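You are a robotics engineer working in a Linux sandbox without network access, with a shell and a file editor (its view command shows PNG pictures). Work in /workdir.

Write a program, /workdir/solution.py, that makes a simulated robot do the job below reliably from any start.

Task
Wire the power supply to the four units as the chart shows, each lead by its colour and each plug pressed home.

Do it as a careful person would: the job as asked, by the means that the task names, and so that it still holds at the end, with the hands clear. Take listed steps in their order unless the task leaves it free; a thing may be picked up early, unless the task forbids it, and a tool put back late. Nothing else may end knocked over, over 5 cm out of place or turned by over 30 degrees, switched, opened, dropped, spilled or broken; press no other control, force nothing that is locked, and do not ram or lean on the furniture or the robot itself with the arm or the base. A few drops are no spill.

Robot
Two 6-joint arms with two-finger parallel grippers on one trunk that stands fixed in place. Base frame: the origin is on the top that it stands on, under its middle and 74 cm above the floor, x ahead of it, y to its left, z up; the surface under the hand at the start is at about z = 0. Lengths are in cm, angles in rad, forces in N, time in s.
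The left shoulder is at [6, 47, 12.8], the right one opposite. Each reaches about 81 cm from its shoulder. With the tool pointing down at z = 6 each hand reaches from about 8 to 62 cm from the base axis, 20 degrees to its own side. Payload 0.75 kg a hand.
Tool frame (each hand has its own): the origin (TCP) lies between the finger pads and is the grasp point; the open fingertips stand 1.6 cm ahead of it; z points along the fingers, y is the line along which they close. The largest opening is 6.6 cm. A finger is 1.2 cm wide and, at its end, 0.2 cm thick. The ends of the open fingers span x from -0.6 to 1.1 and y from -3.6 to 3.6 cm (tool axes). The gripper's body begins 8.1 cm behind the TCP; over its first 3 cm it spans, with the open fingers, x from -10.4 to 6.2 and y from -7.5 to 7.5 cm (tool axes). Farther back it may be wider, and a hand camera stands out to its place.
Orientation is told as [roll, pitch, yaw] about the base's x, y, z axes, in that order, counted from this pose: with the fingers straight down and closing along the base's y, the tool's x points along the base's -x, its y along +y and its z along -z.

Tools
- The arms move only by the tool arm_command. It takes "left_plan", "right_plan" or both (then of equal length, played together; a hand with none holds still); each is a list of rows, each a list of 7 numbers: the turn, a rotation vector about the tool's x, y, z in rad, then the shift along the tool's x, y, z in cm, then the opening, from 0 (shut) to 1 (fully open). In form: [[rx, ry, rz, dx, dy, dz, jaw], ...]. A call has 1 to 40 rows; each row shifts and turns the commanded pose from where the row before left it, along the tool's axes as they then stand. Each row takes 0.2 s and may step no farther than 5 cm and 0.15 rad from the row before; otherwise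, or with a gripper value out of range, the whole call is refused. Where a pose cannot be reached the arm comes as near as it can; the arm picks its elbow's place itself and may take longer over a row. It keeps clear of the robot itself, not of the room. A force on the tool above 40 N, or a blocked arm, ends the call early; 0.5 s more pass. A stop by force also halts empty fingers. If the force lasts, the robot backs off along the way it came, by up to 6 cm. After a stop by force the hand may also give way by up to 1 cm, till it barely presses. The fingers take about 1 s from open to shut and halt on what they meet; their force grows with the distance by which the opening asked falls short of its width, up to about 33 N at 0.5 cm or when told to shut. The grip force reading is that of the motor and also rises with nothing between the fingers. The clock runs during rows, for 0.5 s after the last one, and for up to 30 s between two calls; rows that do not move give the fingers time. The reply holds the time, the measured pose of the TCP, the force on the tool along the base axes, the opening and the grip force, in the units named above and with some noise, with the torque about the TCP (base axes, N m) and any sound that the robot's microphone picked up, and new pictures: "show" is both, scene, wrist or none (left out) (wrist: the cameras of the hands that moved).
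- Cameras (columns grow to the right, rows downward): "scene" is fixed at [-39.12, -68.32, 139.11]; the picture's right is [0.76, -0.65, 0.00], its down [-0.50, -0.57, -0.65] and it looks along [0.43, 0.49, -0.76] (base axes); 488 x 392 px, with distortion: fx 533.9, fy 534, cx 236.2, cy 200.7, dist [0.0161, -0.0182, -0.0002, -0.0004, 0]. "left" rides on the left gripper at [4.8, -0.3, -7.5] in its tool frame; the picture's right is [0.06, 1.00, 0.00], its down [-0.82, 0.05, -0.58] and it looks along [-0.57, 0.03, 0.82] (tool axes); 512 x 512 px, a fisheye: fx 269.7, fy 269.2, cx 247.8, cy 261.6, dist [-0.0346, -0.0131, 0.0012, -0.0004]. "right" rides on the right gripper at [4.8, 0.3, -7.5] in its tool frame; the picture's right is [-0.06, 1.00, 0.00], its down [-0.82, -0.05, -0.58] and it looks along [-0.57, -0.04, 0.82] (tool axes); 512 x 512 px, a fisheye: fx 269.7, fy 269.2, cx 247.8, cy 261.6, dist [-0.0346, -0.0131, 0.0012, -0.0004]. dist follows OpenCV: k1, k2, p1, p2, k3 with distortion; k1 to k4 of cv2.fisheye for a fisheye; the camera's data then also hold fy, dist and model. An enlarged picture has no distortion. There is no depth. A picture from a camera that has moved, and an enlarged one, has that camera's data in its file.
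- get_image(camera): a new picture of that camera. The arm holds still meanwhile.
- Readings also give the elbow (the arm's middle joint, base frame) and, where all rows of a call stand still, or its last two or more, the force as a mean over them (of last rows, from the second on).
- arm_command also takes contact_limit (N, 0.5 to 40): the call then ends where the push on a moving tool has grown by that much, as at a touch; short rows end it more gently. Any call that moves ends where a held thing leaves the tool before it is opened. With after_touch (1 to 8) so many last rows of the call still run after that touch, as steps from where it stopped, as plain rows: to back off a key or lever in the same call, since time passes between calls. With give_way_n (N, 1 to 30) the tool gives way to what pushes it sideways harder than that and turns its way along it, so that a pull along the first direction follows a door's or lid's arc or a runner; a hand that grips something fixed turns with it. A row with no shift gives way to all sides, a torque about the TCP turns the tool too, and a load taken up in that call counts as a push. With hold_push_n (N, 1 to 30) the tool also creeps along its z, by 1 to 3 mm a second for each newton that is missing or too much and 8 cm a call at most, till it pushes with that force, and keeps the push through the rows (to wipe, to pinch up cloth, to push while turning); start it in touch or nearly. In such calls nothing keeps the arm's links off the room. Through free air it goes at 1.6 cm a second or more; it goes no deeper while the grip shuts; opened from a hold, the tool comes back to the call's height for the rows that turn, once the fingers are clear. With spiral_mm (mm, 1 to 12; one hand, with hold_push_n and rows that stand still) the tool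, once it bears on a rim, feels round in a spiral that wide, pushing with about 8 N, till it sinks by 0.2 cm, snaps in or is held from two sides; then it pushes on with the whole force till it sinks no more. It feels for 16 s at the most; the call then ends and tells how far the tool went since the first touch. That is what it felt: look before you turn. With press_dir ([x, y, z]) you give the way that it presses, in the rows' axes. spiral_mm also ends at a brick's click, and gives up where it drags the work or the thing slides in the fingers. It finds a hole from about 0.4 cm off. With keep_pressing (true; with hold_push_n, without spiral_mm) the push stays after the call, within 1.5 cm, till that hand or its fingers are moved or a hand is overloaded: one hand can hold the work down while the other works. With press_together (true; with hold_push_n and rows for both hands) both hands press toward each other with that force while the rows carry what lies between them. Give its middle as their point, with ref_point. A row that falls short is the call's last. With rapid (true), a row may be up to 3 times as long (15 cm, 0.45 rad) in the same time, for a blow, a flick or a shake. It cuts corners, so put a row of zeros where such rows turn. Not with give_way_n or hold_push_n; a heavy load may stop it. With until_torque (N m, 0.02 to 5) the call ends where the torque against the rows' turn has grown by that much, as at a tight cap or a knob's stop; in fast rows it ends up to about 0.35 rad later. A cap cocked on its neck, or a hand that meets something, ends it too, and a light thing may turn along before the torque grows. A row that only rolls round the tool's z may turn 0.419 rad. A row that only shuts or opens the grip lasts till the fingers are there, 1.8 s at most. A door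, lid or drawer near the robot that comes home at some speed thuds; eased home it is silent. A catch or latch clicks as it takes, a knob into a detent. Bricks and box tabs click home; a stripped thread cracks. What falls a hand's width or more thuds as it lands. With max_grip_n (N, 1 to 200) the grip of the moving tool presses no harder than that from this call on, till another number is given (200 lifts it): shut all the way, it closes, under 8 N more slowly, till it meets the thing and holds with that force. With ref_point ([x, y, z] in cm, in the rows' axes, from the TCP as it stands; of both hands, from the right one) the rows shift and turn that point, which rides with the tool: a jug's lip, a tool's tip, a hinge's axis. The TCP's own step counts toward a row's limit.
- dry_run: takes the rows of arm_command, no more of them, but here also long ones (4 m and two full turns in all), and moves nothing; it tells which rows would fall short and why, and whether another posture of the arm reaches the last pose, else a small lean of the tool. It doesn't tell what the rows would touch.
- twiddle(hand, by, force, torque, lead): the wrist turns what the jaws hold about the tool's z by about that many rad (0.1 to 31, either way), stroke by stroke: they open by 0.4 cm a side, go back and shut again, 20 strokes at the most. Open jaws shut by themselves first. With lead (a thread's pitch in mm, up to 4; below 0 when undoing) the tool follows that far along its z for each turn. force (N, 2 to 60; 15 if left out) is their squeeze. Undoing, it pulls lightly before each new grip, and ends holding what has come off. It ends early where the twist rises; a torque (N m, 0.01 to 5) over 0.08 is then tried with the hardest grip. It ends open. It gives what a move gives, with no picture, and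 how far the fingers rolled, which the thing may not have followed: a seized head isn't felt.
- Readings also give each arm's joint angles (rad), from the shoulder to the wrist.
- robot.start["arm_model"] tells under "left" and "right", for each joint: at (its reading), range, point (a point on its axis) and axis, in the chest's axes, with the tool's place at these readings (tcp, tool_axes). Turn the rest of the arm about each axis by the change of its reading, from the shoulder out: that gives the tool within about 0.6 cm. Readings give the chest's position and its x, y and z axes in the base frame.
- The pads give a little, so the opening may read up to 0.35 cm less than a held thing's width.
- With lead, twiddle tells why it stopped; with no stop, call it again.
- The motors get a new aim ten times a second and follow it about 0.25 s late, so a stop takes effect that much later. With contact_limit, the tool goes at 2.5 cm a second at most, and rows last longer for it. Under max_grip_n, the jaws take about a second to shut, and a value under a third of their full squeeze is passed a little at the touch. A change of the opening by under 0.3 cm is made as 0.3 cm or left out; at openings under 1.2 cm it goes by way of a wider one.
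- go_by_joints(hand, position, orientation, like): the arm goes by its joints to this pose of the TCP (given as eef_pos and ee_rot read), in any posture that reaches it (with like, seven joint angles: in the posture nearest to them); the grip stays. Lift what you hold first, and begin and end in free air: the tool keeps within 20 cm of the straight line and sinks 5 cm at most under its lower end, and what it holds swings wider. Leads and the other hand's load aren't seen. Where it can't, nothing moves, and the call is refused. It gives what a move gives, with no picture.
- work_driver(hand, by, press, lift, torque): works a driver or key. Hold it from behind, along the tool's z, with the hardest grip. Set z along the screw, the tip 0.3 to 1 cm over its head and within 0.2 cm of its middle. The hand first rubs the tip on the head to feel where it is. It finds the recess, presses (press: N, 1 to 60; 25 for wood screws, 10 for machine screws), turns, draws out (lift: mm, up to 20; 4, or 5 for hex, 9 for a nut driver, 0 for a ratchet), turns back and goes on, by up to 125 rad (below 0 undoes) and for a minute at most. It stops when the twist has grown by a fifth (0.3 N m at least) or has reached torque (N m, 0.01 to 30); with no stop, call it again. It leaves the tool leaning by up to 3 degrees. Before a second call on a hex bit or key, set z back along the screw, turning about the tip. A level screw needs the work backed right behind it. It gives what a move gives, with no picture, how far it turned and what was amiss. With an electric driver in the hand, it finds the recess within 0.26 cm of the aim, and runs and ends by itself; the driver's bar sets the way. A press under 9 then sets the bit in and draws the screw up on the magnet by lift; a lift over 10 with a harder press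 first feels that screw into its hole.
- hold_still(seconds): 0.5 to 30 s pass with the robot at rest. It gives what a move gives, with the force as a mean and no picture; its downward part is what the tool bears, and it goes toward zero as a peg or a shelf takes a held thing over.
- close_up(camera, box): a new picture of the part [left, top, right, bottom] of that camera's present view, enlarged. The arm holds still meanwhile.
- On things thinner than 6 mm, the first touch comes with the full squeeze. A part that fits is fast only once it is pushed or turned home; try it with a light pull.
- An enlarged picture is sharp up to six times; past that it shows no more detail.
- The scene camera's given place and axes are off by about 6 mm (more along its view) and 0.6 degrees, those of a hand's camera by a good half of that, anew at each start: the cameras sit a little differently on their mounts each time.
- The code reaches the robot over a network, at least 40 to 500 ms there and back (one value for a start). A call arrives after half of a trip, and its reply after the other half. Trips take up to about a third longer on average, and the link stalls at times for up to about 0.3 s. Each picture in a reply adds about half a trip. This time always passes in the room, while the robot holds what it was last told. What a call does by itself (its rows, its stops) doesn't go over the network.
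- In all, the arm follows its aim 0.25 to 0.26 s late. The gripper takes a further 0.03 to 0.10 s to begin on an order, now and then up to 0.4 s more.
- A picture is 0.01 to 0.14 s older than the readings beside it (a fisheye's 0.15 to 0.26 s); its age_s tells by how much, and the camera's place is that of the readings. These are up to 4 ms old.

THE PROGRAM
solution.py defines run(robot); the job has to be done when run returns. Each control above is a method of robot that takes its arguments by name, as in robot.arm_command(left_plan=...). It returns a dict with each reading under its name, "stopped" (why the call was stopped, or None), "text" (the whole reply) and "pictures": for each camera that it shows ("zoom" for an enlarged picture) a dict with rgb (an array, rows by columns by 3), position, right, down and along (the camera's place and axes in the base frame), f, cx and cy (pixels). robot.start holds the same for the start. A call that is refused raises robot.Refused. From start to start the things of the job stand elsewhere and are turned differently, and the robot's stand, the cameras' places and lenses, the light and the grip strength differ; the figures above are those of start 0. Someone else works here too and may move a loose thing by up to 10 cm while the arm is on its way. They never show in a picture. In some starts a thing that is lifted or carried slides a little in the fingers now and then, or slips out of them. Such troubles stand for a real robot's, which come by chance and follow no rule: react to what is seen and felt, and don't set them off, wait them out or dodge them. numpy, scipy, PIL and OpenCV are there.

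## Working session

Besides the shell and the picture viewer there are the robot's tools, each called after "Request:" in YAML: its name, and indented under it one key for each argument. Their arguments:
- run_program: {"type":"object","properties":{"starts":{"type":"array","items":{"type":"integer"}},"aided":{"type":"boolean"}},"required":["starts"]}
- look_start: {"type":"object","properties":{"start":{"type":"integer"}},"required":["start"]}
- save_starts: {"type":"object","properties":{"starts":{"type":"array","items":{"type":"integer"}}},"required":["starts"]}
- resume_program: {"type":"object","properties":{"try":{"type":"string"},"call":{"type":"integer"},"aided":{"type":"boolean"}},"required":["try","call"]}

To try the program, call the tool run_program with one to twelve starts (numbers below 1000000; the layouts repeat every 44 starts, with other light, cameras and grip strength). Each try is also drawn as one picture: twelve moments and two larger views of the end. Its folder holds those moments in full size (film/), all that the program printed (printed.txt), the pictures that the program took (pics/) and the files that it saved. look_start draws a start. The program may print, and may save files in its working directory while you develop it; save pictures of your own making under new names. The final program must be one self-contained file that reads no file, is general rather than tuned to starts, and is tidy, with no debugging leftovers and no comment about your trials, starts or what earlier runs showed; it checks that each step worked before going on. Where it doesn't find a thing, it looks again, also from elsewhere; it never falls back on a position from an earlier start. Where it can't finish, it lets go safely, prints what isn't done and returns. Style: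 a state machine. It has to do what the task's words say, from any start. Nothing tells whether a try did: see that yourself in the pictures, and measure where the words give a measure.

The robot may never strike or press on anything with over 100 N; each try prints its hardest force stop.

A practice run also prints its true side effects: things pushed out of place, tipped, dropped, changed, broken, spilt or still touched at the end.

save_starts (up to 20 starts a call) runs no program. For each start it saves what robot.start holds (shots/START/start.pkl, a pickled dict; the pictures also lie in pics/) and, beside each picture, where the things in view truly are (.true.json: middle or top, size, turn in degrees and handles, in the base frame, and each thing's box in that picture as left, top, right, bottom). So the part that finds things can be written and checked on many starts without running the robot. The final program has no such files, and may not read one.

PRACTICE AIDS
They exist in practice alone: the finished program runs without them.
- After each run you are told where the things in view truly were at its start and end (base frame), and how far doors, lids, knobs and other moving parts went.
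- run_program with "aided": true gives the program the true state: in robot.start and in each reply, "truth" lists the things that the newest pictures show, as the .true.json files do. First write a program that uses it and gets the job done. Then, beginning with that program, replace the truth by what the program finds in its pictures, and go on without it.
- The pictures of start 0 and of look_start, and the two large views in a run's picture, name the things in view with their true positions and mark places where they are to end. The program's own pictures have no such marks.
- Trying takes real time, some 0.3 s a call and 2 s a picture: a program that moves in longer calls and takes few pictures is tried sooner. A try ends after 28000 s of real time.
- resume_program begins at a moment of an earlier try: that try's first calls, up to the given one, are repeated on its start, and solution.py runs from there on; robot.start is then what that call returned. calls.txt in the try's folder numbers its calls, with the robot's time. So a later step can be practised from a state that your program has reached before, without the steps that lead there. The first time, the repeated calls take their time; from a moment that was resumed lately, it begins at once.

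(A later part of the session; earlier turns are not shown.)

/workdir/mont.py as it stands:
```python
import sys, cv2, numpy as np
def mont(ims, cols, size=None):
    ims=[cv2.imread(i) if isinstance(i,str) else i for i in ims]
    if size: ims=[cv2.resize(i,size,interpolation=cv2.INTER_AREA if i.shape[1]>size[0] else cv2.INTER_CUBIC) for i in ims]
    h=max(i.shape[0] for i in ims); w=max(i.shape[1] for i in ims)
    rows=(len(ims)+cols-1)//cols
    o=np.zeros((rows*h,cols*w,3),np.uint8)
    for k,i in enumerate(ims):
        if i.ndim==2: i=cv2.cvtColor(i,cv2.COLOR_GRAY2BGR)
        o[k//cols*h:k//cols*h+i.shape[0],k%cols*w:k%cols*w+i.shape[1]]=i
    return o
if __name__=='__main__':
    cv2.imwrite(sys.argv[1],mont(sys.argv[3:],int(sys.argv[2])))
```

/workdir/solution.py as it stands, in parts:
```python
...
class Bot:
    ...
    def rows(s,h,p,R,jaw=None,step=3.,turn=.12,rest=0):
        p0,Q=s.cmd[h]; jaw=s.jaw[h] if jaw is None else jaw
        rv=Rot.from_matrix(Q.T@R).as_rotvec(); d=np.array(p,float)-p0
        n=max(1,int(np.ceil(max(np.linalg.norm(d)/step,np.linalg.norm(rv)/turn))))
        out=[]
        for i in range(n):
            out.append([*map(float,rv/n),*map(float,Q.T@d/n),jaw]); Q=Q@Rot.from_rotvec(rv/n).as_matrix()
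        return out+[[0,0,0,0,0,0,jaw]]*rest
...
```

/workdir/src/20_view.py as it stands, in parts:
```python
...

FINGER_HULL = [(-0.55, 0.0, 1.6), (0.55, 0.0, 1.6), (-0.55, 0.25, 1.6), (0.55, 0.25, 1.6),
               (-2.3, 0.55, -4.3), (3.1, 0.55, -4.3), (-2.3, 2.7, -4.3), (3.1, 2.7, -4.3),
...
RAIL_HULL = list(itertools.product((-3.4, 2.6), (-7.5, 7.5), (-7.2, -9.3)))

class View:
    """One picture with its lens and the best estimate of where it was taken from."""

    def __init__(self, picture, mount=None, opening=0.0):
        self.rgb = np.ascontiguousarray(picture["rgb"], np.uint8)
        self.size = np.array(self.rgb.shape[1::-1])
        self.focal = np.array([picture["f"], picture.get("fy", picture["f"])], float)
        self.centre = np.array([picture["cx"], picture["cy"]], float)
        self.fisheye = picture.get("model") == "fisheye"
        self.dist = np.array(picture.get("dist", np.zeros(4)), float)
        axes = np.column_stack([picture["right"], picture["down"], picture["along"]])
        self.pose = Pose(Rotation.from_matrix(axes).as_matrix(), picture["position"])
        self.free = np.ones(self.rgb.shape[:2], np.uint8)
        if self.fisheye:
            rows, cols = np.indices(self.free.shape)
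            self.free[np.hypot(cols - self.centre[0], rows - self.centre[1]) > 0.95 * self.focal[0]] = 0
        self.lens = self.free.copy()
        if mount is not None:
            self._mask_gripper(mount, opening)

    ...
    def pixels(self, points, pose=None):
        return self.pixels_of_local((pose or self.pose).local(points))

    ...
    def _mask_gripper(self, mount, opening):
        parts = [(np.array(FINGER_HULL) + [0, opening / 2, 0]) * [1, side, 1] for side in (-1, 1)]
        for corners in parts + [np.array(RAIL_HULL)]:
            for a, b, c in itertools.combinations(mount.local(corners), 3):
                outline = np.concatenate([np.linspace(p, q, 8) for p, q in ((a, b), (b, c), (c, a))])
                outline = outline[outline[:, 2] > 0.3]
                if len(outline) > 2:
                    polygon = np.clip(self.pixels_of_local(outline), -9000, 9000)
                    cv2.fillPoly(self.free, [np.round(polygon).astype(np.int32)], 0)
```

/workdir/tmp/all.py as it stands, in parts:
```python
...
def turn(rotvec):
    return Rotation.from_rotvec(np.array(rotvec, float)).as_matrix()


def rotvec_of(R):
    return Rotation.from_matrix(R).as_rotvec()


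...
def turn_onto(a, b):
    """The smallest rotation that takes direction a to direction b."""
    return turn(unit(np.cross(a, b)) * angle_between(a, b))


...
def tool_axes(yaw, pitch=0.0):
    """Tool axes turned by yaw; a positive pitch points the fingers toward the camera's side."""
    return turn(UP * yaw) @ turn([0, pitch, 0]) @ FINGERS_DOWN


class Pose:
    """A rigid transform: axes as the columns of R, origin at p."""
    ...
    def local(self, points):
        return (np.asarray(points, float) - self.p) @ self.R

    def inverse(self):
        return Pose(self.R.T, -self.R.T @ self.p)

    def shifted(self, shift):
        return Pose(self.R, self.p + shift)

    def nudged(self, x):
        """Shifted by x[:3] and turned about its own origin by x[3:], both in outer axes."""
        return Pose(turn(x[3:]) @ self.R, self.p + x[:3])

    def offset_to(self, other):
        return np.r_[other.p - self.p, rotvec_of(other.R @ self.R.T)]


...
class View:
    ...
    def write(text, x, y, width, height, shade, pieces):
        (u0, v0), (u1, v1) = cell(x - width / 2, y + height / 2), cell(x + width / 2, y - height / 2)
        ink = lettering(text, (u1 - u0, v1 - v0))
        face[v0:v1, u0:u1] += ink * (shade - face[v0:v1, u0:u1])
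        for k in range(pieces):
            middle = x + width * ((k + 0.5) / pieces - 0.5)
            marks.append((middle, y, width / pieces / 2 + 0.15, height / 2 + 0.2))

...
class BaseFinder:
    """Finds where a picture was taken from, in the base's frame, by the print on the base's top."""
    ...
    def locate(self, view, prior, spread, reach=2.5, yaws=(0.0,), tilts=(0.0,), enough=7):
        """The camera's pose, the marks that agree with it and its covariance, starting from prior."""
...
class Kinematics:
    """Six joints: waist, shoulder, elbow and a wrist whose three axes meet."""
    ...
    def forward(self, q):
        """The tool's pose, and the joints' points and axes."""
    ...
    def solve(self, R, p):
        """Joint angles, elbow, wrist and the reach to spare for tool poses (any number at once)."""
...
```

View /workdir/tmp/a.png

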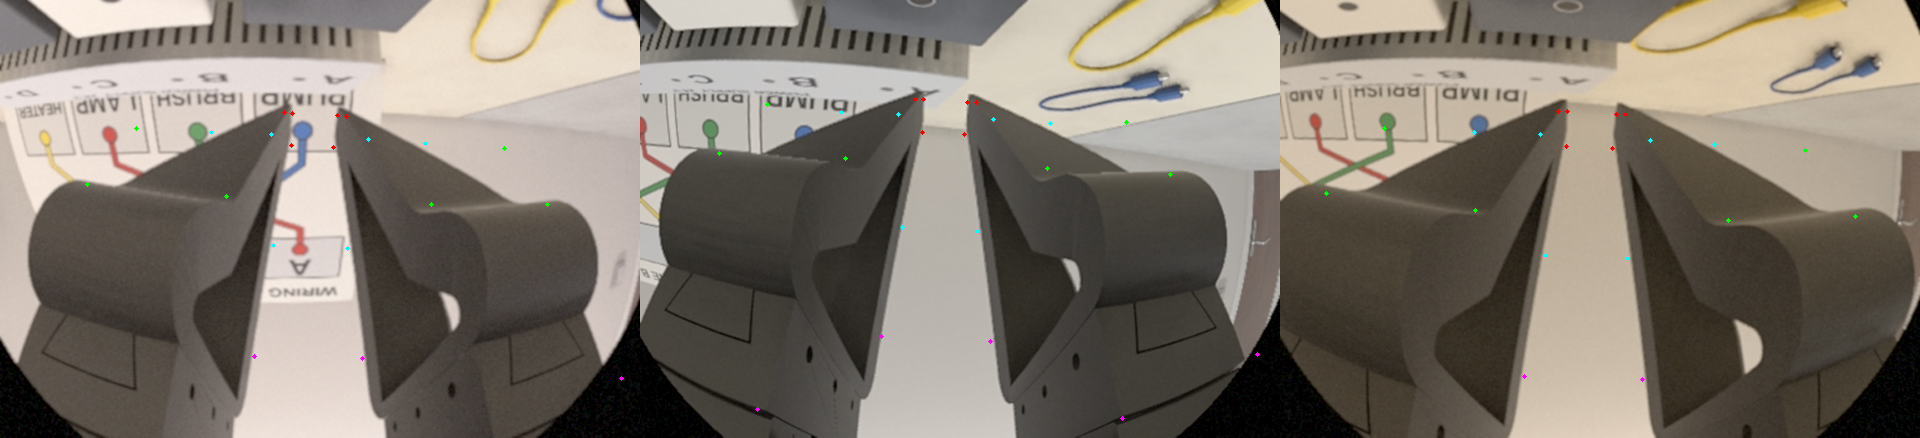

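```bash
cd /workdir; python3 - <<'E'
s=open('src/20_view.py').read()
a=s.index('FINGER_HULL ='); b=s.index('class View')
s=s[:a]+'''# Corners of one finger: x, distance from its pad's plane, z (tool axes).
FINGER_HULL = np.array([(-0.6, -0.03, 1.65), (0.8, -0.03, 1.65), (0.8, 0.2, 1.65), (-0.6, 0.2, 1.65),
                        (2.35, 0.45, -4.3), (2.4, 2.55, -4.3), (-2.8, 0.45, -4.6), (2.2, 2.9, -5.0),
                        (-2.0, 0.7, -7.2), (1.8, 0.7, -7.2), (1.8, 2.9, -7.2)])


'''+s[b:]
s=s.replace("> 0.95 * self.focal[0]] = 0","> 1.02 * self.focal[0]] = 0")
s=s.replace('''        parts = [(np.array(FINGER_HULL) + [0, opening / 2, 0]) * [1, side, 1] for side in (-1, 1)]
        for corners in parts + [np.array(RAIL_HULL)]:
''','''        for side in (-1, 1):
            corners = (FINGER_HULL + [0, opening / 2, 0]) * [1, side, 1]
''')
open('src/20_view.py','w').write(s)
E
cat > src/55_calibration.py <<'E'


# ---------------------------------------------------------------- self-calibration

SIDES = ("left", "right")
ARM_SPREAD = np.r_[rad([1.2, 1.0, 1.0, 2.5, 2.0, 2.5]), 0.35, 0.35, 0.6, rad([0.4] * 3)]
SIGHT_NOISE = np.r_[[0.05] * 3, rad([0.2] * 3)]


class Calibration:
    """Kalman filter over each arm's joint offsets and camera mount, and the machine base's x, y and turn."""

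    def __init__(self, kinematics, mounts):
        self.kinematics, self.mounts = kinematics, mounts
        self.x = np.zeros(27)
        self.cov = np.diag(np.r_[ARM_SPREAD, ARM_SPREAD, 1, 1, 1] ** 2)

    @staticmethod
    def _block(side):
        return np.arange(12) + 12 * SIDES.index(side)

    def offsets(self, side):
        return self.x[self._block(side)[:6]]

    def base(self, x=None):
        x = self.x if x is None else x
        return Pose(turn(UP * x[26]), [x[24], x[25], 0.0])

    def mount(self, side, x=None):
        return self.mounts[side].nudged((self.x if x is None else x)[self._block(side)[6:]])

    def tool(self, side, read, q, x=None):
        """Where the tool truly is when it reads as read, at joint angles q."""
        kinematics, offsets = self.kinematics[side], (self.x if x is None else x)[self._block(side)[:6]]
        return kinematics.forward(q + offsets)[0] @ kinematics.forward(q)[0].inverse() @ read

    def place_base(self, pose, spread):
        self.x[24:] = pose.p[0], pose.p[1], np.arctan2(pose.R[1, 0], pose.R[0, 0])
        self.cov[24:], self.cov[:, 24:] = 0, 0
        self.cov[24:, 24:] = np.diag([spread, spread, spread / 20]) ** 2

    def expect(self, side, read, q):
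        """The hand camera's pose in the base's frame, its derivative by the state, and its covariance."""
        def camera(x):
            return self.base(x).inverse() @ self.tool(side, read, q, x) @ self.mount(side, x)

        expected, slope = camera(self.x), np.zeros((6, 27))
        for k in np.r_[self._block(side), 24:27]:
            slope[:, k] = expected.offset_to(camera(self.x + 1e-4 * np.eye(27)[k])) / 1e-4
        return expected, slope, slope @ self.cov @ slope.T + np.diag(SIGHT_NOISE ** 2)

    def observe(self, side, read, q, camera, cov):
        """Takes in a sighting of the base. Returns False, and learns nothing, if it does not fit."""
        self.cov[24:, 24:] += np.diag([0.02, 0.02, 0.001]) ** 2
        expected, slope, spread = self.expect(side, read, q)
        surprise, weight = expected.offset_to(camera), np.linalg.inv(spread + cov)
        if surprise @ weight @ surprise > 45:
            return False
        gain = self.cov @ slope.T @ weight
        self.x += gain @ surprise
        self.cov = self.cov - gain @ slope @ self.cov
        self.cov = (self.cov + self.cov.T) / 2
        return True
E
cat > src/70_arm.py <<'E'


# ---------------------------------------------------------------- moving an arm

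FULL_OPENING = 6.6
SLACK_MIDDLE = np.array([0.0, 0.005, 0.002, 0.0, 0.001, 0.0])
SLACK_HALF = np.array([0.002, 0.012, 0.008, 0.003, 0.003, 0.003])


def reading_of(reply, side):
    R = Rotation.from_euler("xyz", reply[side + "_ee_rot"]).as_matrix() @ FINGERS_DOWN
    return Pose(R, reply[side + "_eef_pos"])


def row_between(start, end, jaw):
    step = start.inverse() @ end
    return [float(value) for value in (*rotvec_of(step.R), *step.p, jaw)]


class Arm:
    """Moves one arm to true poses, allowing for its calibration and for the slack that friction leaves."""

    def __init__(self, cell, side):
        self.cell, self.side = cell, side
        self.kinematics = cell.calibration.kinematics[side]
        self.aim = self.reading()
        self.jaw = min(1.0, self.opening() / FULL_OPENING)
        self.slack = SLACK_MIDDLE.copy()

    def reading(self):
        return reading_of(self.cell.reply, self.side)

    def joints(self):
        return np.array(self.cell.reply[self.side + "_joint angles"])[JOINTS]

    def opening(self):
        return self.cell.reply[self.side + "_opening"]

    def force(self):
        reply = self.cell.reply
        return np.array(reply.get(self.side + "_mean force", reply[self.side + "_contact_force"]))

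    def tool(self):
        return self.cell.calibration.tool(self.side, self.reading(), self.joints())

    def motor_angles(self, pose):
        return self.kinematics.solve(pose.R, pose.p)[0] - self.cell.calibration.offsets(self.side)

    def command(self, rows, **options):
        reply = self.cell.robot.arm_command(**{self.side + "_plan": rows}, **options)
        self.cell.reply, self.jaw = reply, rows[-1][6]
        return reply

    def run(self, angles, jaw=None, stride=4.0, rest=0, **options):
        """Sends the arm through these motor angles. Returns False if it was stopped or fell short."""
        jaw = self.jaw if jaw is None else jaw
        aims = [self.aim]
        for q in angles:
            start, offset = aims[-1], aims[-1].offset_to(self.kinematics.forward(q)[0])
            count = int(np.ceil(max(norm(offset[:3]) / stride, norm(offset[3:]) / min(0.14, 0.05 * stride), 1e-6)))
            aims += [start.nudged(offset * k / count) for k in range(1, count + 1)]
        aims += [aims[-1]] * rest
        for first in range(0, len(aims) - 1, 40):
            part = aims[first:first + 41]
            reply = self.command([row_between(a, b, jaw) for a, b in zip(part, part[1:])], **options)
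            self.aim = part[-1]
            if reply["stopped"] or "out of reach" in reply["text"]:
                self.aim = self.reading()
                return False
        return True

    def place(self, pose, jaw=None, stride=1.0, **options):
        """One short move to pose that first takes up each joint's slack the way that it has to turn."""
        read = self.reading()
        now, goal = self.kinematics.solve(read.R, read.p)[0], self.motor_angles(pose)
        way = np.clip((goal - now) / 0.002, -1, 1)
        lead = SLACK_HALF * way - self.slack
        count = int(np.ceil(max(norm(pose.p - self.tool().p) / stride, 1e-6)))
        done = self.run([now + lead + (goal - now) * k / count for k in range(1, count + 1)], jaw, **options)
        read = self.reading()
        return self.kinematics.solve(read.R, read.p)[0] - goal if done else None

    def settle(self, pose, point=(0, 0, 1.2), within=0.07, tries=5):
        """Brings the tool, in free air, to pose; returns how far the given point of it is still off."""
        for _ in range(tries):
            miss = self.place(pose)
            if miss is not None:
                self.slack += 0.8 * np.clip(miss, -0.03, 0.03)
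            off = norm(self.tool()(point) - pose(point))
            if off < within:
                break
        return off

    def grip(self, jaw, **options):
        return self.command([[0.0] * 6 + [float(jaw)]], **options)

    def rejoin(self, q=None):
        """Makes the commanded pose known again by naming it outright; only for free air."""
        q = self.joints() if q is None else q
        pose, like = self.kinematics.forward(q)[0], np.insert(q, 2, 0.0)
        self.cell.reply = self.cell.robot.go_by_joints(
            hand=self.side, position=pose.p.tolist(), like=like.tolist(),
            orientation=Rotation.from_matrix(pose.R @ FINGERS_DOWN).as_euler("xyz").tolist())
        self.aim, self.slack = pose, SLACK_MIDDLE.copy()
E
cat > src/75_cell.py <<'E'


# ---------------------------------------------------------------- the robot and what it sees

class Cell:
    """The two arms, their cameras and the running calibration."""

    def __init__(self, robot):
        self.robot, self.reply = robot, robot.start
        start = robot.start
        chest = Pose(Rotation.from_matrix(np.array(start["chest axes"]).T).as_matrix(), start["chest position"])
        kinematics = {side: Kinematics(start["arm_model"][side], chest) for side in SIDES}
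        mounts = {side: reading_of(start, side).inverse() @ View(start["pictures"][side]).pose for side in SIDES}
        self.calibration = Calibration(kinematics, mounts)
        self.arms = {side: Arm(self, side) for side in SIDES}
        self.finder = BaseFinder()

    def _hand_view(self, arm, picture):
        mount = self.calibration.mount(arm.side)
        view = View(picture, mount, arm.opening())
        view.pose = arm.tool() @ mount
        return view

    def look(self, arm):
        """A new picture from the arm's camera, placed by the base where that shows in it."""
        view = self._hand_view(arm, self.robot.get_image(camera=arm.side)["pictures"][arm.side])
        view.marks = self.sight_base(arm, view)
        return view

    def sight_base(self, arm, view):
        calibration, read, q = self.calibration, arm.reading(), arm.joints()
        expected, _, cov = calibration.expect(arm.side, read, q)
        spread = 2 * np.sqrt(np.diag(cov)) + np.r_[[0.2] * 3, rad([0.5] * 3)]
        unsure = spread[3:].max() > rad(2.5)
        camera, marks, cov = self.finder.locate(view, expected, spread, reach=4.0 if unsure else 1.5,
                                                yaws=rad([-6, -3, 0, 3, 6] if unsure else [0]),
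                                                tilts=rad([-3, 0, 3] if unsure else [0]))
        if len(marks) < (7 if unsure else 4) or not calibration.observe(arm.side, read, q, camera, cov):
            return 0
        view.pose = calibration.base() @ camera
        return len(marks)

    def close_up(self, arm, view, point, radius):
        """An enlarged picture of what lies within radius of point; the arm has not moved since view."""
        middle = view.pixels(point)
        half = np.clip(view.focal[0] * radius / norm(point - view.pose.p), 42, 110)
        middle = np.clip(middle, half, view.size - 1 - half)
        box = [int(value) for value in (*(middle - half), *(middle + half))]
        zoom = self._hand_view(arm, self.robot.close_up(camera=arm.side, box=box)["pictures"]["zoom"])
        zoom.pose = view.pose
        return zoom
E
cat > dev/hook.py <<'E'


import pickle, time as _time
np.set_printoptions(precision=2, suppress=True, linewidth=170)
LOG = []
def say(*a):
    with open('say.txt', 'a') as f: print(f'[{len(LOG)}]', *a, file=f)
class Logged:
    def __init__(s, robot):
        s._r = robot; s.start = robot.start; s.Refused = robot.Refused; s.truth = robot.start.get('truth', []); s.first = s._pack(robot.start)
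    def _pack(s, rep):
        rep = dict(rep)
        rep['pictures'] = {c: dict(p, rgb=cv2.imencode('.png', p['rgb'])[1]) for c, p in rep.get('pictures', {}).items()}
        return rep
    def __getattr__(s, name):
        def call(**kw):
            rep = getattr(s._r, name)(**kw)
            if rep.get('truth'): s.truth = rep['truth']
            LOG.append((name, kw, s._pack(rep)))
            return rep
        return call
    def save(s): pickle.dump((s.first, LOG), open('log.pkl', 'wb'))
    def things(s, name): return [t for t in s.truth if t['name'] == name]
def extra(rep): return [l for l in rep['text'].split('\n') if not l.startswith(('left_', 'right_', 'chest', 't:', 'left joints', 'right joints'))]
E
cat > dev/e7.py <<'E'
def run(robot):
    robot=Logged(robot)
    try: exp(robot)
    finally: robot.save()
def line(arm,pose,jaw=None,**kw):
    a=arm.tool(); o=a.offset_to(pose); n=int(max(norm(o[:3])/3,norm(o[3:])/.13))+1
    return arm.run([arm.motor_angles(a.nudged(o*k/n)) for k in range(1,n+1)],jaw,**kw)
def exp(robot):
    cell=Cell(robot); L=cell.arms['left']; cal=cell.calibration
    t=robot.things('machine base')[0]; cal.place_base(Pose(turn(UP*rad(t['yaw'])),[*t['centre'][:2],0]),.3)
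    pl=max(robot.things('yellow plug'),key=lambda t:t['centre'][1])
    line(cell.arms['right'],Pose(tool_axes(0),[28,-30,25]))
    c=cal.base().p
    for p,y,t in (((0,0,20),0,25),((0,3,15),-90,10),((0,3,15),50,0),((-6,3,12),0,-45)):
        line(L,Pose(tool_axes(rad(y),rad(t)),c+p),1); v=cell.look(L); say(v.marks,np.degrees(cal.x[:6]),cal.x[6:9],cal.x[24:],np.sqrt(np.diag(cal.cov))[6:9])
    yaw=rad(pl['yaw']-90); R=tool_axes(yaw,rad(38)); pc=np.array([*pl['centre'][:2],.65]); axis=-np.array([np.cos(yaw),np.sin(yaw),0])
    G=Pose(R,pc-.1*axis-R[:,2]*1.15)
    line(L,G.shifted([0,0,10]),.5); line(L,G.shifted([0,0,1.5]))
    for i in range(4):
        m=L.place(G.shifted([0,0,1])); L.slack+=.8*m; say('settle',1000*m,L.tool().p-G.p-[0,0,1])
    m=L.place(G); say('down',1000*m,L.tool().p-G.p,L.force())
    L.grip(0); say(L.opening(),L.tool().p-G.p); 
    inhand=L.tool().local(pc); inaxis=axis@L.tool().R
    line(L,G.shifted([0,0,10]))
    S=cal.base()(SOCKETS[7])
    R=tool_axes(0,rad(-52)); R=turn_onto(R@inaxis,-UP)@R
    def at(h): return Pose(R,S+[0,0,2.3+h]-R@inhand)
    line(L,Pose(R,[30,28,14])); line(L,at(5)); line(L,at(1)); 
    for i in range(4):
        m=L.place(at(.5)); L.slack+=.8*m; say('settle',1000*m,L.tool().p-at(.5).p)
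    def look(tag):
        v=cell.look(L); cell.close_up(L,v,S+[0,0,1],2.2); t=max(robot.things('yellow plug'),key=lambda t:t['centre'][2]); say(tag,v.marks,t['centre'],t['tilt'],'S',S,'pred',L.tool()(inhand),L.force(),L.opening())
    look('above')
    m=L.place(at(-.5),stride=.3); look('in')
    m=L.place(at(-1.1),stride=.3); look('in')
    m=L.place(at(-.4),stride=.3); L.grip(.45); look('open')
    T=L.tool(); line(L,T.shifted(-T.R[:,2]*2+[0,0,3])); L.rejoin(); say(extra(cell.reply),L.reading().p-L.aim.p)
    R=tool_axes(rad(-90))
    line(L,Pose(R,S+[0,0,9]),.35); line(L,Pose(R,S+[0,0,6.5])); say(L.settle(Pose(R,S+[0,0,6]))); look('over')
    say(robot.dry_run(left_plan=[[0,0,0,0,0,1,1]])['text'])
    L.place(Pose(R,S+[0,0,3.3])); look('around')
    pickle.dump((cal.x,cal.cov,L.aim.R,L.aim.p,L.slack,S),open('state.pkl','wb'))
    L.grip(0); look('grip')
    for f in (15,22,30):
        r=L.command([[0.]*7]*10,hold_push_n=f); say(extra(r),L.force()); look('push')
E
cat src/*.py dev/hook.py dev/e7.py > solution.py
```

```text
(no output)
```

Request:
run_program:
  starts: [15]
  aided: true

```text
start 15: the program ran to its end; ended at 87 s after 64 calls; force stops 0; side effects: rack base is still touched; picture: runs/009_start15/film.png
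truly, at the start (base frame, cm): red lead middle [37.4, -15.4, 0.3]; red plug middle [31.6, -8.4, 0.7], turned 53.0 degrees; red plug middle [29.0, -11.8, 0.7], turned 53.0 degrees; blue lead middle [46.5, 44.8, 0.3]; blue plug middle [37.4, 43.8, 0.7], turned 110.0 degrees; blue plug middle [38.8, 39.9, 0.7], turned 110.0 degrees; yellow lead middle [41.3, 29.2, 0.3]; yellow plug middle [32.9, 32.7, 0.7], turned 81.0 degrees; yellow plug middle [32.2, 28.6, 0.7], turned 81.0 degrees; green lead middle [27.4, -15.7, 0.3]; green plug middle [18.6, -12.8, 0.7], turned 90.0 degrees; green plug middle [18.6, -16.9, 0.7], turned 90.0 degrees; machine base middle [34.9, 10.4, 2.3], turned -95.0 degrees; wiring chart middle [59.6, 0.1, 13.3], turned -95.0 degrees; new temperature probe middle [29.7, -34.8, 2.8], turned -95.0 degrees; probe holder middle [29.7, -34.8, 1.2], turned -95.0 degrees
truly, at the end (base frame, cm): red lead middle [37.5, -15.4, 0.3]; red plug middle [31.6, -8.5, 0.7], turned 54.0 degrees; red plug middle [29.0, -11.9, 0.7], turned 54.0 degrees; blue lead middle [46.5, 44.8, 0.3]; blue plug middle [37.4, 43.8, 0.7], turned 110.0 degrees; blue plug middle [38.8, 39.9, 0.7], turned 110.0 degrees; yellow lead middle [33.9, -10.2, 0.9]; yellow plug middle [31.4, -5.0, 0.9], turned 157.0 degrees; yellow plug middle [33.8, 0.1, 1.7], turned -164.0 degrees; green lead middle [27.4, -15.7, 0.3]; green plug middle [18.6, -12.8, 0.7], turned 90.0 degrees; green plug middle [18.6, -16.9, 0.7], turned 90.0 degrees; machine base middle [34.9, 10.4, 2.3], turned -95.0 degrees; new temperature probe middle [29.7, -34.8, 2.8], turned -95.0 degrees; probe holder middle [29.7, -34.8, 1.2], turned -95.0 degrees; wiring chart middle [59.6, 0.1, 13.3], turned -95.0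 degrees
```

```bash
cd /workdir; d=$(ls -d runs/* | tail -1); cat $d/say.txt; tail -5 $d/printed.txt; python3 - <<E
import glob,cv2
from mont import mont
cv2.imwrite('tmp/a.png',mont(sorted(glob.glob('$d/pics/*zoom.png')),5,(320,320)))
E
```

```text
[3] 22 [ 0.63  0.7   0.33 -1.5  -2.12 -0.73] [0.02 0.05 0.81] [35.   10.36 -1.66] [0.32 0.31 0.41]
[5] 22 [ 0.98  0.64 -0.1  -1.58 -1.66 -0.45] [-0.38  0.14  0.92] [35.07 10.39 -1.66] [0.14 0.12 0.32]
[7] 20 [ 0.93  0.61 -0.41 -1.67 -1.27 -0.44] [-0.39  0.06  1.12] [35.02 10.44 -1.66] [0.06 0.07 0.2 ]
[9] 24 [ 0.88  0.4  -0.13 -1.6  -1.15 -0.54] [-0.34  0.08  1.2 ] [34.92 10.57 -1.67] [0.04 0.07 0.07]
[12] settle [ 2.73 -1.18  0.91 -1.3   0.71  0.6 ] [-0.06 -0.04  0.03]
[13] settle [-1.71  0.22 -0.7   2.1   0.3  -1.2 ] [0.03 0.   0.01]
[14] settle [ 0.47  0.93 -1.67 -1.78  1.19  7.44] [0.03 0.01 0.  ]
[15] settle [ 0.6   1.1  -1.8   1.03  0.89 -8.69] [ 0.02 -0.05  0.  ]
[16] down [-0.41 -0.91 -1.55 -1.42 -0.08  0.91] [0.08 0.01 0.04] [ 1.7 -1.2  3.7]
[17] 1.14 [ 0.01  0.03 -0.07]
[22] settle [-0.29  8.1  -4.56 -4.9   6.87 -4.95] [ 0.11  0.02 -0.16]
[23] settle [-0.9   4.72  5.02 -4.11 -3.32  4.76] [ 0.05  0.09 -0.34]
[24] settle [-1.19  3.26 -3.96  1.7   1.41 -5.8 ] [ 0.06 -0.03 -0.06]
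[25] settle [-1.03 -1.83  6.68 -1.19 -3.55  6.03] [ 0.02  0.12 -0.1 ]
[27] above 10 [29.9, 1.2, 7.3] 1 S [30.1   1.08  4.6 ] pred [30.15  1.18  7.19] [  2.1 -15.2  -4.9] 1.14
[30] in 0 [29.9, 1.3, 6.9] 1 S [30.1   1.08  4.6 ] pred [30.13  1.24  6.78] [-1.   8.8  6. ] 1.14
[33] in 0 [29.9, 0.9, 6.7] 1 S [30.1   1.08  4.6 ] pred [30.14  0.92  6.63] [-3.2 11.1  6.1] 1.14
[37] open 7 [29.9, 0.9, 6.7] 1 S [30.1   1.08  4.6 ] pred [30.06  1.06  6.47] [  2.19 -12.97  -5.15] 2.95
[39] [] [-0.01  0.07 -0.37]
[46] 0.4979131230633385
[48] over 10 [30.0, 0.5, 6.7] 10 S [30.1   1.08  4.6 ] pred [30.01  1.33  8.96] [  9.8 -18.4   0.8] 2.33
[49] every row is in reach
[52] around 8 [30.0, 0.4, 6.7] 14 S [30.1   1.08  4.6 ] pred [30.15  1.23  7.03] [ 0.1 -1.2  3.7] 2.33
[55] grip 8 [30.0, 0.1, 6.6] 21 S [30.1   1.08  4.6 ] pred [30.16  1.33  6.88] [ 2.   -2.99  4.07] 0.0
[56] [] [ 0.    0.55 13.61]
[58] push 6 [33.8, 0.1, 1.7] 93 S [30.1   1.08  4.6 ] pred [30.15  1.31  5.06] [ 0.    0.55 13.61] 0.0
[59] [] [-2.19  4.7  23.84]
[61] push 6 [33.8, 0.1, 1.7] 93 S [30.1   1.08  4.6 ] pred [30.14  1.3   5.06] [-2.19  4.7  23.84] 0.0
[62] [] [-3.81  7.49 32.35]
[64] push 6 [33.8, 0.1, 1.7] 93 S [30.1   1.08  4.6 ] pred [30.14  1.3   5.07] [-3.81  7.49 32.35] 0.0
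```

View /workdir/tmp/a.png

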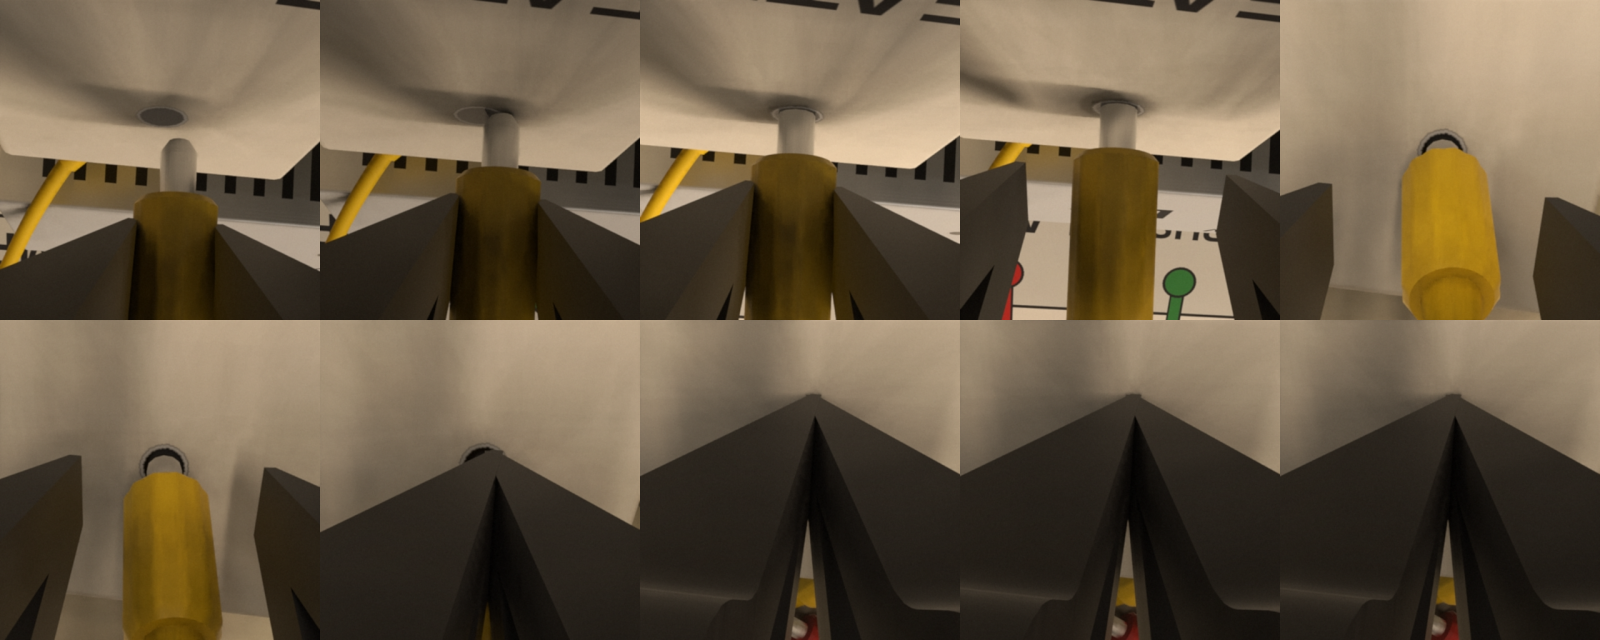

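```bash
cd /workdir; ls; ls src dev runs; wc -l src/*.py; cat src/10_geometry.py src/20_view.py
```

```text
dev
mont.py
pics
runs
shots
solution.py
src
start0
tmp
truth.py
dev:
e1.py
e2.py
e3.py
e4.py
e5.py
e6.py
e7.py
geo.py
hook.py
lib0.py
load.py
t_base.py
t_cal.py
t_fing.py

runs:
002_start1
003_start0
004_start15
005_start15
006_start15
007_start10
007_start12
007_start15
008_start1
008_start11
008_start15
008_start2
009_start15

src:
10_geometry.py
20_view.py
30_base.py
50_kinematics.py
55_calibration.py
70_arm.py
75_cell.py
   79 src/10_geometry.py
   82 src/20_view.py
  180 src/30_base.py
   61 src/50_kinematics.py
   63 src/55_calibration.py
  104 src/70_arm.py
   51 src/75_cell.py
  620 total
"""Wires the power supply to the four units as the chart shows. Lengths are in cm, angles in rad."""
import itertools

import cv2
import numpy as np
from PIL import Image, ImageDraw, ImageFont
from scipy import ndimage
from scipy.optimize import least_squares
from scipy.spatial import cKDTree
from scipy.spatial.transform import Rotation

# ---------------------------------------------------------------- geometry

UP = np.array([0.0, 0.0, 1.0])
FINGERS_DOWN = np.diag([-1.0, 1.0, -1.0])
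rad = np.radians
norm = np.linalg.norm


def unit(v):
    v = np.asarray(v, float)
    return v / (norm(v, axis=-1, keepdims=True) + 1e-12)


def turn(rotvec):
    return Rotation.from_rotvec(np.array(rotvec, float)).as_matrix()


def rotvec_of(R):
    return Rotation.from_matrix(R).as_rotvec()


def angle_between(a, b):
    return np.arccos(np.clip(np.sum(unit(a) * unit(b), axis=-1), -1, 1))


def turn_onto(a, b):
    """The smallest rotation that takes direction a to direction b."""
    return turn(unit(np.cross(a, b)) * angle_between(a, b))


def across(axis):
    """Two unit vectors square to axis and to each other."""
    u = unit(np.cross(axis, UP if abs(axis[2]) < 0.9 else [1.0, 0.0, 0.0]))
    return u, np.cross(axis, u)


def tool_axes(yaw, pitch=0.0):
    """Tool axes turned by yaw; a positive pitch points the fingers toward the camera's side."""
    return turn(UP * yaw) @ turn([0, pitch, 0]) @ FINGERS_DOWN


class Pose:
    """A rigid transform: axes as the columns of R, origin at p."""

    def __init__(self, R=np.eye(3), p=(0, 0, 0)):
        self.R, self.p = np.array(R, float), np.array(p, float)

    def __matmul__(self, other):
        return Pose(self.R @ other.R, self.R @ other.p + self.p)

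    def __call__(self, points):
        return np.asarray(points, float) @ self.R.T + self.p

    def local(self, points):
        return (np.asarray(points, float) - self.p) @ self.R

    def inverse(self):
        return Pose(self.R.T, -self.R.T @ self.p)

    def shifted(self, shift):
        return Pose(self.R, self.p + shift)

    def nudged(self, x):
        """Shifted by x[:3] and turned about its own origin by x[3:], both in outer axes."""
        return Pose(turn(x[3:]) @ self.R, self.p + x[:3])

    def offset_to(self, other):
        return np.r_[other.p - self.p, rotvec_of(other.R @ self.R.T)]


# ---------------------------------------------------------------- pictures

# Corners of one finger: x, distance from its pad's plane, z (tool axes).
FINGER_HULL = np.array([(-0.6, -0.03, 1.65), (0.8, -0.03, 1.65), (0.8, 0.2, 1.65), (-0.6, 0.2, 1.65),
                        (2.35, 0.45, -4.3), (2.4, 2.55, -4.3), (-2.8, 0.45, -4.6), (2.2, 2.9, -5.0),
                        (-2.0, 0.7, -7.2), (1.8, 0.7, -7.2), (1.8, 2.9, -7.2)])


class View:
    """One picture with its lens and the best estimate of where it was taken from."""

    def __init__(self, picture, mount=None, opening=0.0):
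        self.rgb = np.ascontiguousarray(picture["rgb"], np.uint8)
        self.size = np.array(self.rgb.shape[1::-1])
        self.focal = np.array([picture["f"], picture.get("fy", picture["f"])], float)
        self.centre = np.array([picture["cx"], picture["cy"]], float)
        self.fisheye = picture.get("model") == "fisheye"
        self.dist = np.array(picture.get("dist", np.zeros(4)), float)
        axes = np.column_stack([picture["right"], picture["down"], picture["along"]])
        self.pose = Pose(Rotation.from_matrix(axes).as_matrix(), picture["position"])
        self.free = np.ones(self.rgb.shape[:2], np.uint8)
        if self.fisheye:
            rows, cols = np.indices(self.free.shape)
            self.free[np.hypot(cols - self.centre[0], rows - self.centre[1]) > 1.02 * self.focal[0]] = 0
        self.lens = self.free.copy()
        if mount is not None:
            self._mask_gripper(mount, opening)

    def _bend(self, r):
        """Radius in the picture, in focal lengths, of a ray's angle (fisheye) or tangent (otherwise)."""
        k, r2 = self.dist, r * r
        if self.fisheye:
            return r * (1 + r2 * (k[0] + r2 * (k[1] + r2 * (k[2] + r2 * k[3]))))
        r2 = np.minimum(r2, 1.0)
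        return r * (1 + r2 * (k[0] + r2 * k[1]))

    def pixels_of_local(self, c):
        side = np.hypot(c[..., 0], c[..., 1]) + 1e-9
        if self.fisheye:
            r = self._bend(np.minimum(np.arctan2(side, c[..., 2]), 1.5))
        else:
            r = self._bend(side / np.maximum(c[..., 2], 1e-2))
        return c[..., :2] * (r / side)[..., None] * self.focal + self.centre

    def pixels(self, points, pose=None):
        return self.pixels_of_local((pose or self.pose).local(points))

    def rays(self, pixels):
        xy = (np.asarray(pixels, float) - self.centre) / self.focal
        bent = norm(xy, axis=-1) + 1e-9
        r = bent.copy()
        for _ in range(6):
            r = np.minimum(r + bent - self._bend(r), 1.5 if self.fisheye else np.inf)
        angle = r if self.fisheye else np.arctan(r)
        local = np.concatenate([xy * (np.sin(angle) / bent)[..., None], np.cos(angle)[..., None]], axis=-1)
        return local @ self.pose.R.T

    def on_plane(self, pixels, height):
        rays = self.rays(pixels)
        return self.pose.p + rays * ((height - self.pose.p[2]) / np.minimum(rays[..., 2:], -1e-3))

    def sample(self, image, pixels, outside=0):
        uv = np.asarray(pixels, np.float32)
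        grid = uv if uv.ndim == 3 else uv.reshape(-1, 1, 2)
        values = cv2.remap(image, grid, None, cv2.INTER_LINEAR, borderValue=outside)
        return values.reshape(uv.shape[:-1] + image.shape[2:])

    def shows(self, points):
        """Whether the points fall inside the picture and clear of the gripper."""
        return self.sample(self.free, self.pixels(np.atleast_2d(points))) > 0

    def _mask_gripper(self, mount, opening):
        for side in (-1, 1):
            corners = (FINGER_HULL + [0, opening / 2, 0]) * [1, side, 1]
            for a, b, c in itertools.combinations(mount.local(corners), 3):
                outline = np.concatenate([np.linspace(p, q, 8) for p, q in ((a, b), (b, c), (c, a))])
                outline = outline[outline[:, 2] > 0.3]
                if len(outline) > 2:
                    polygon = np.clip(self.pixels_of_local(outline), -9000, 9000)
                    cv2.fillPoly(self.free, [np.round(polygon).astype(np.int32)], 0)
```

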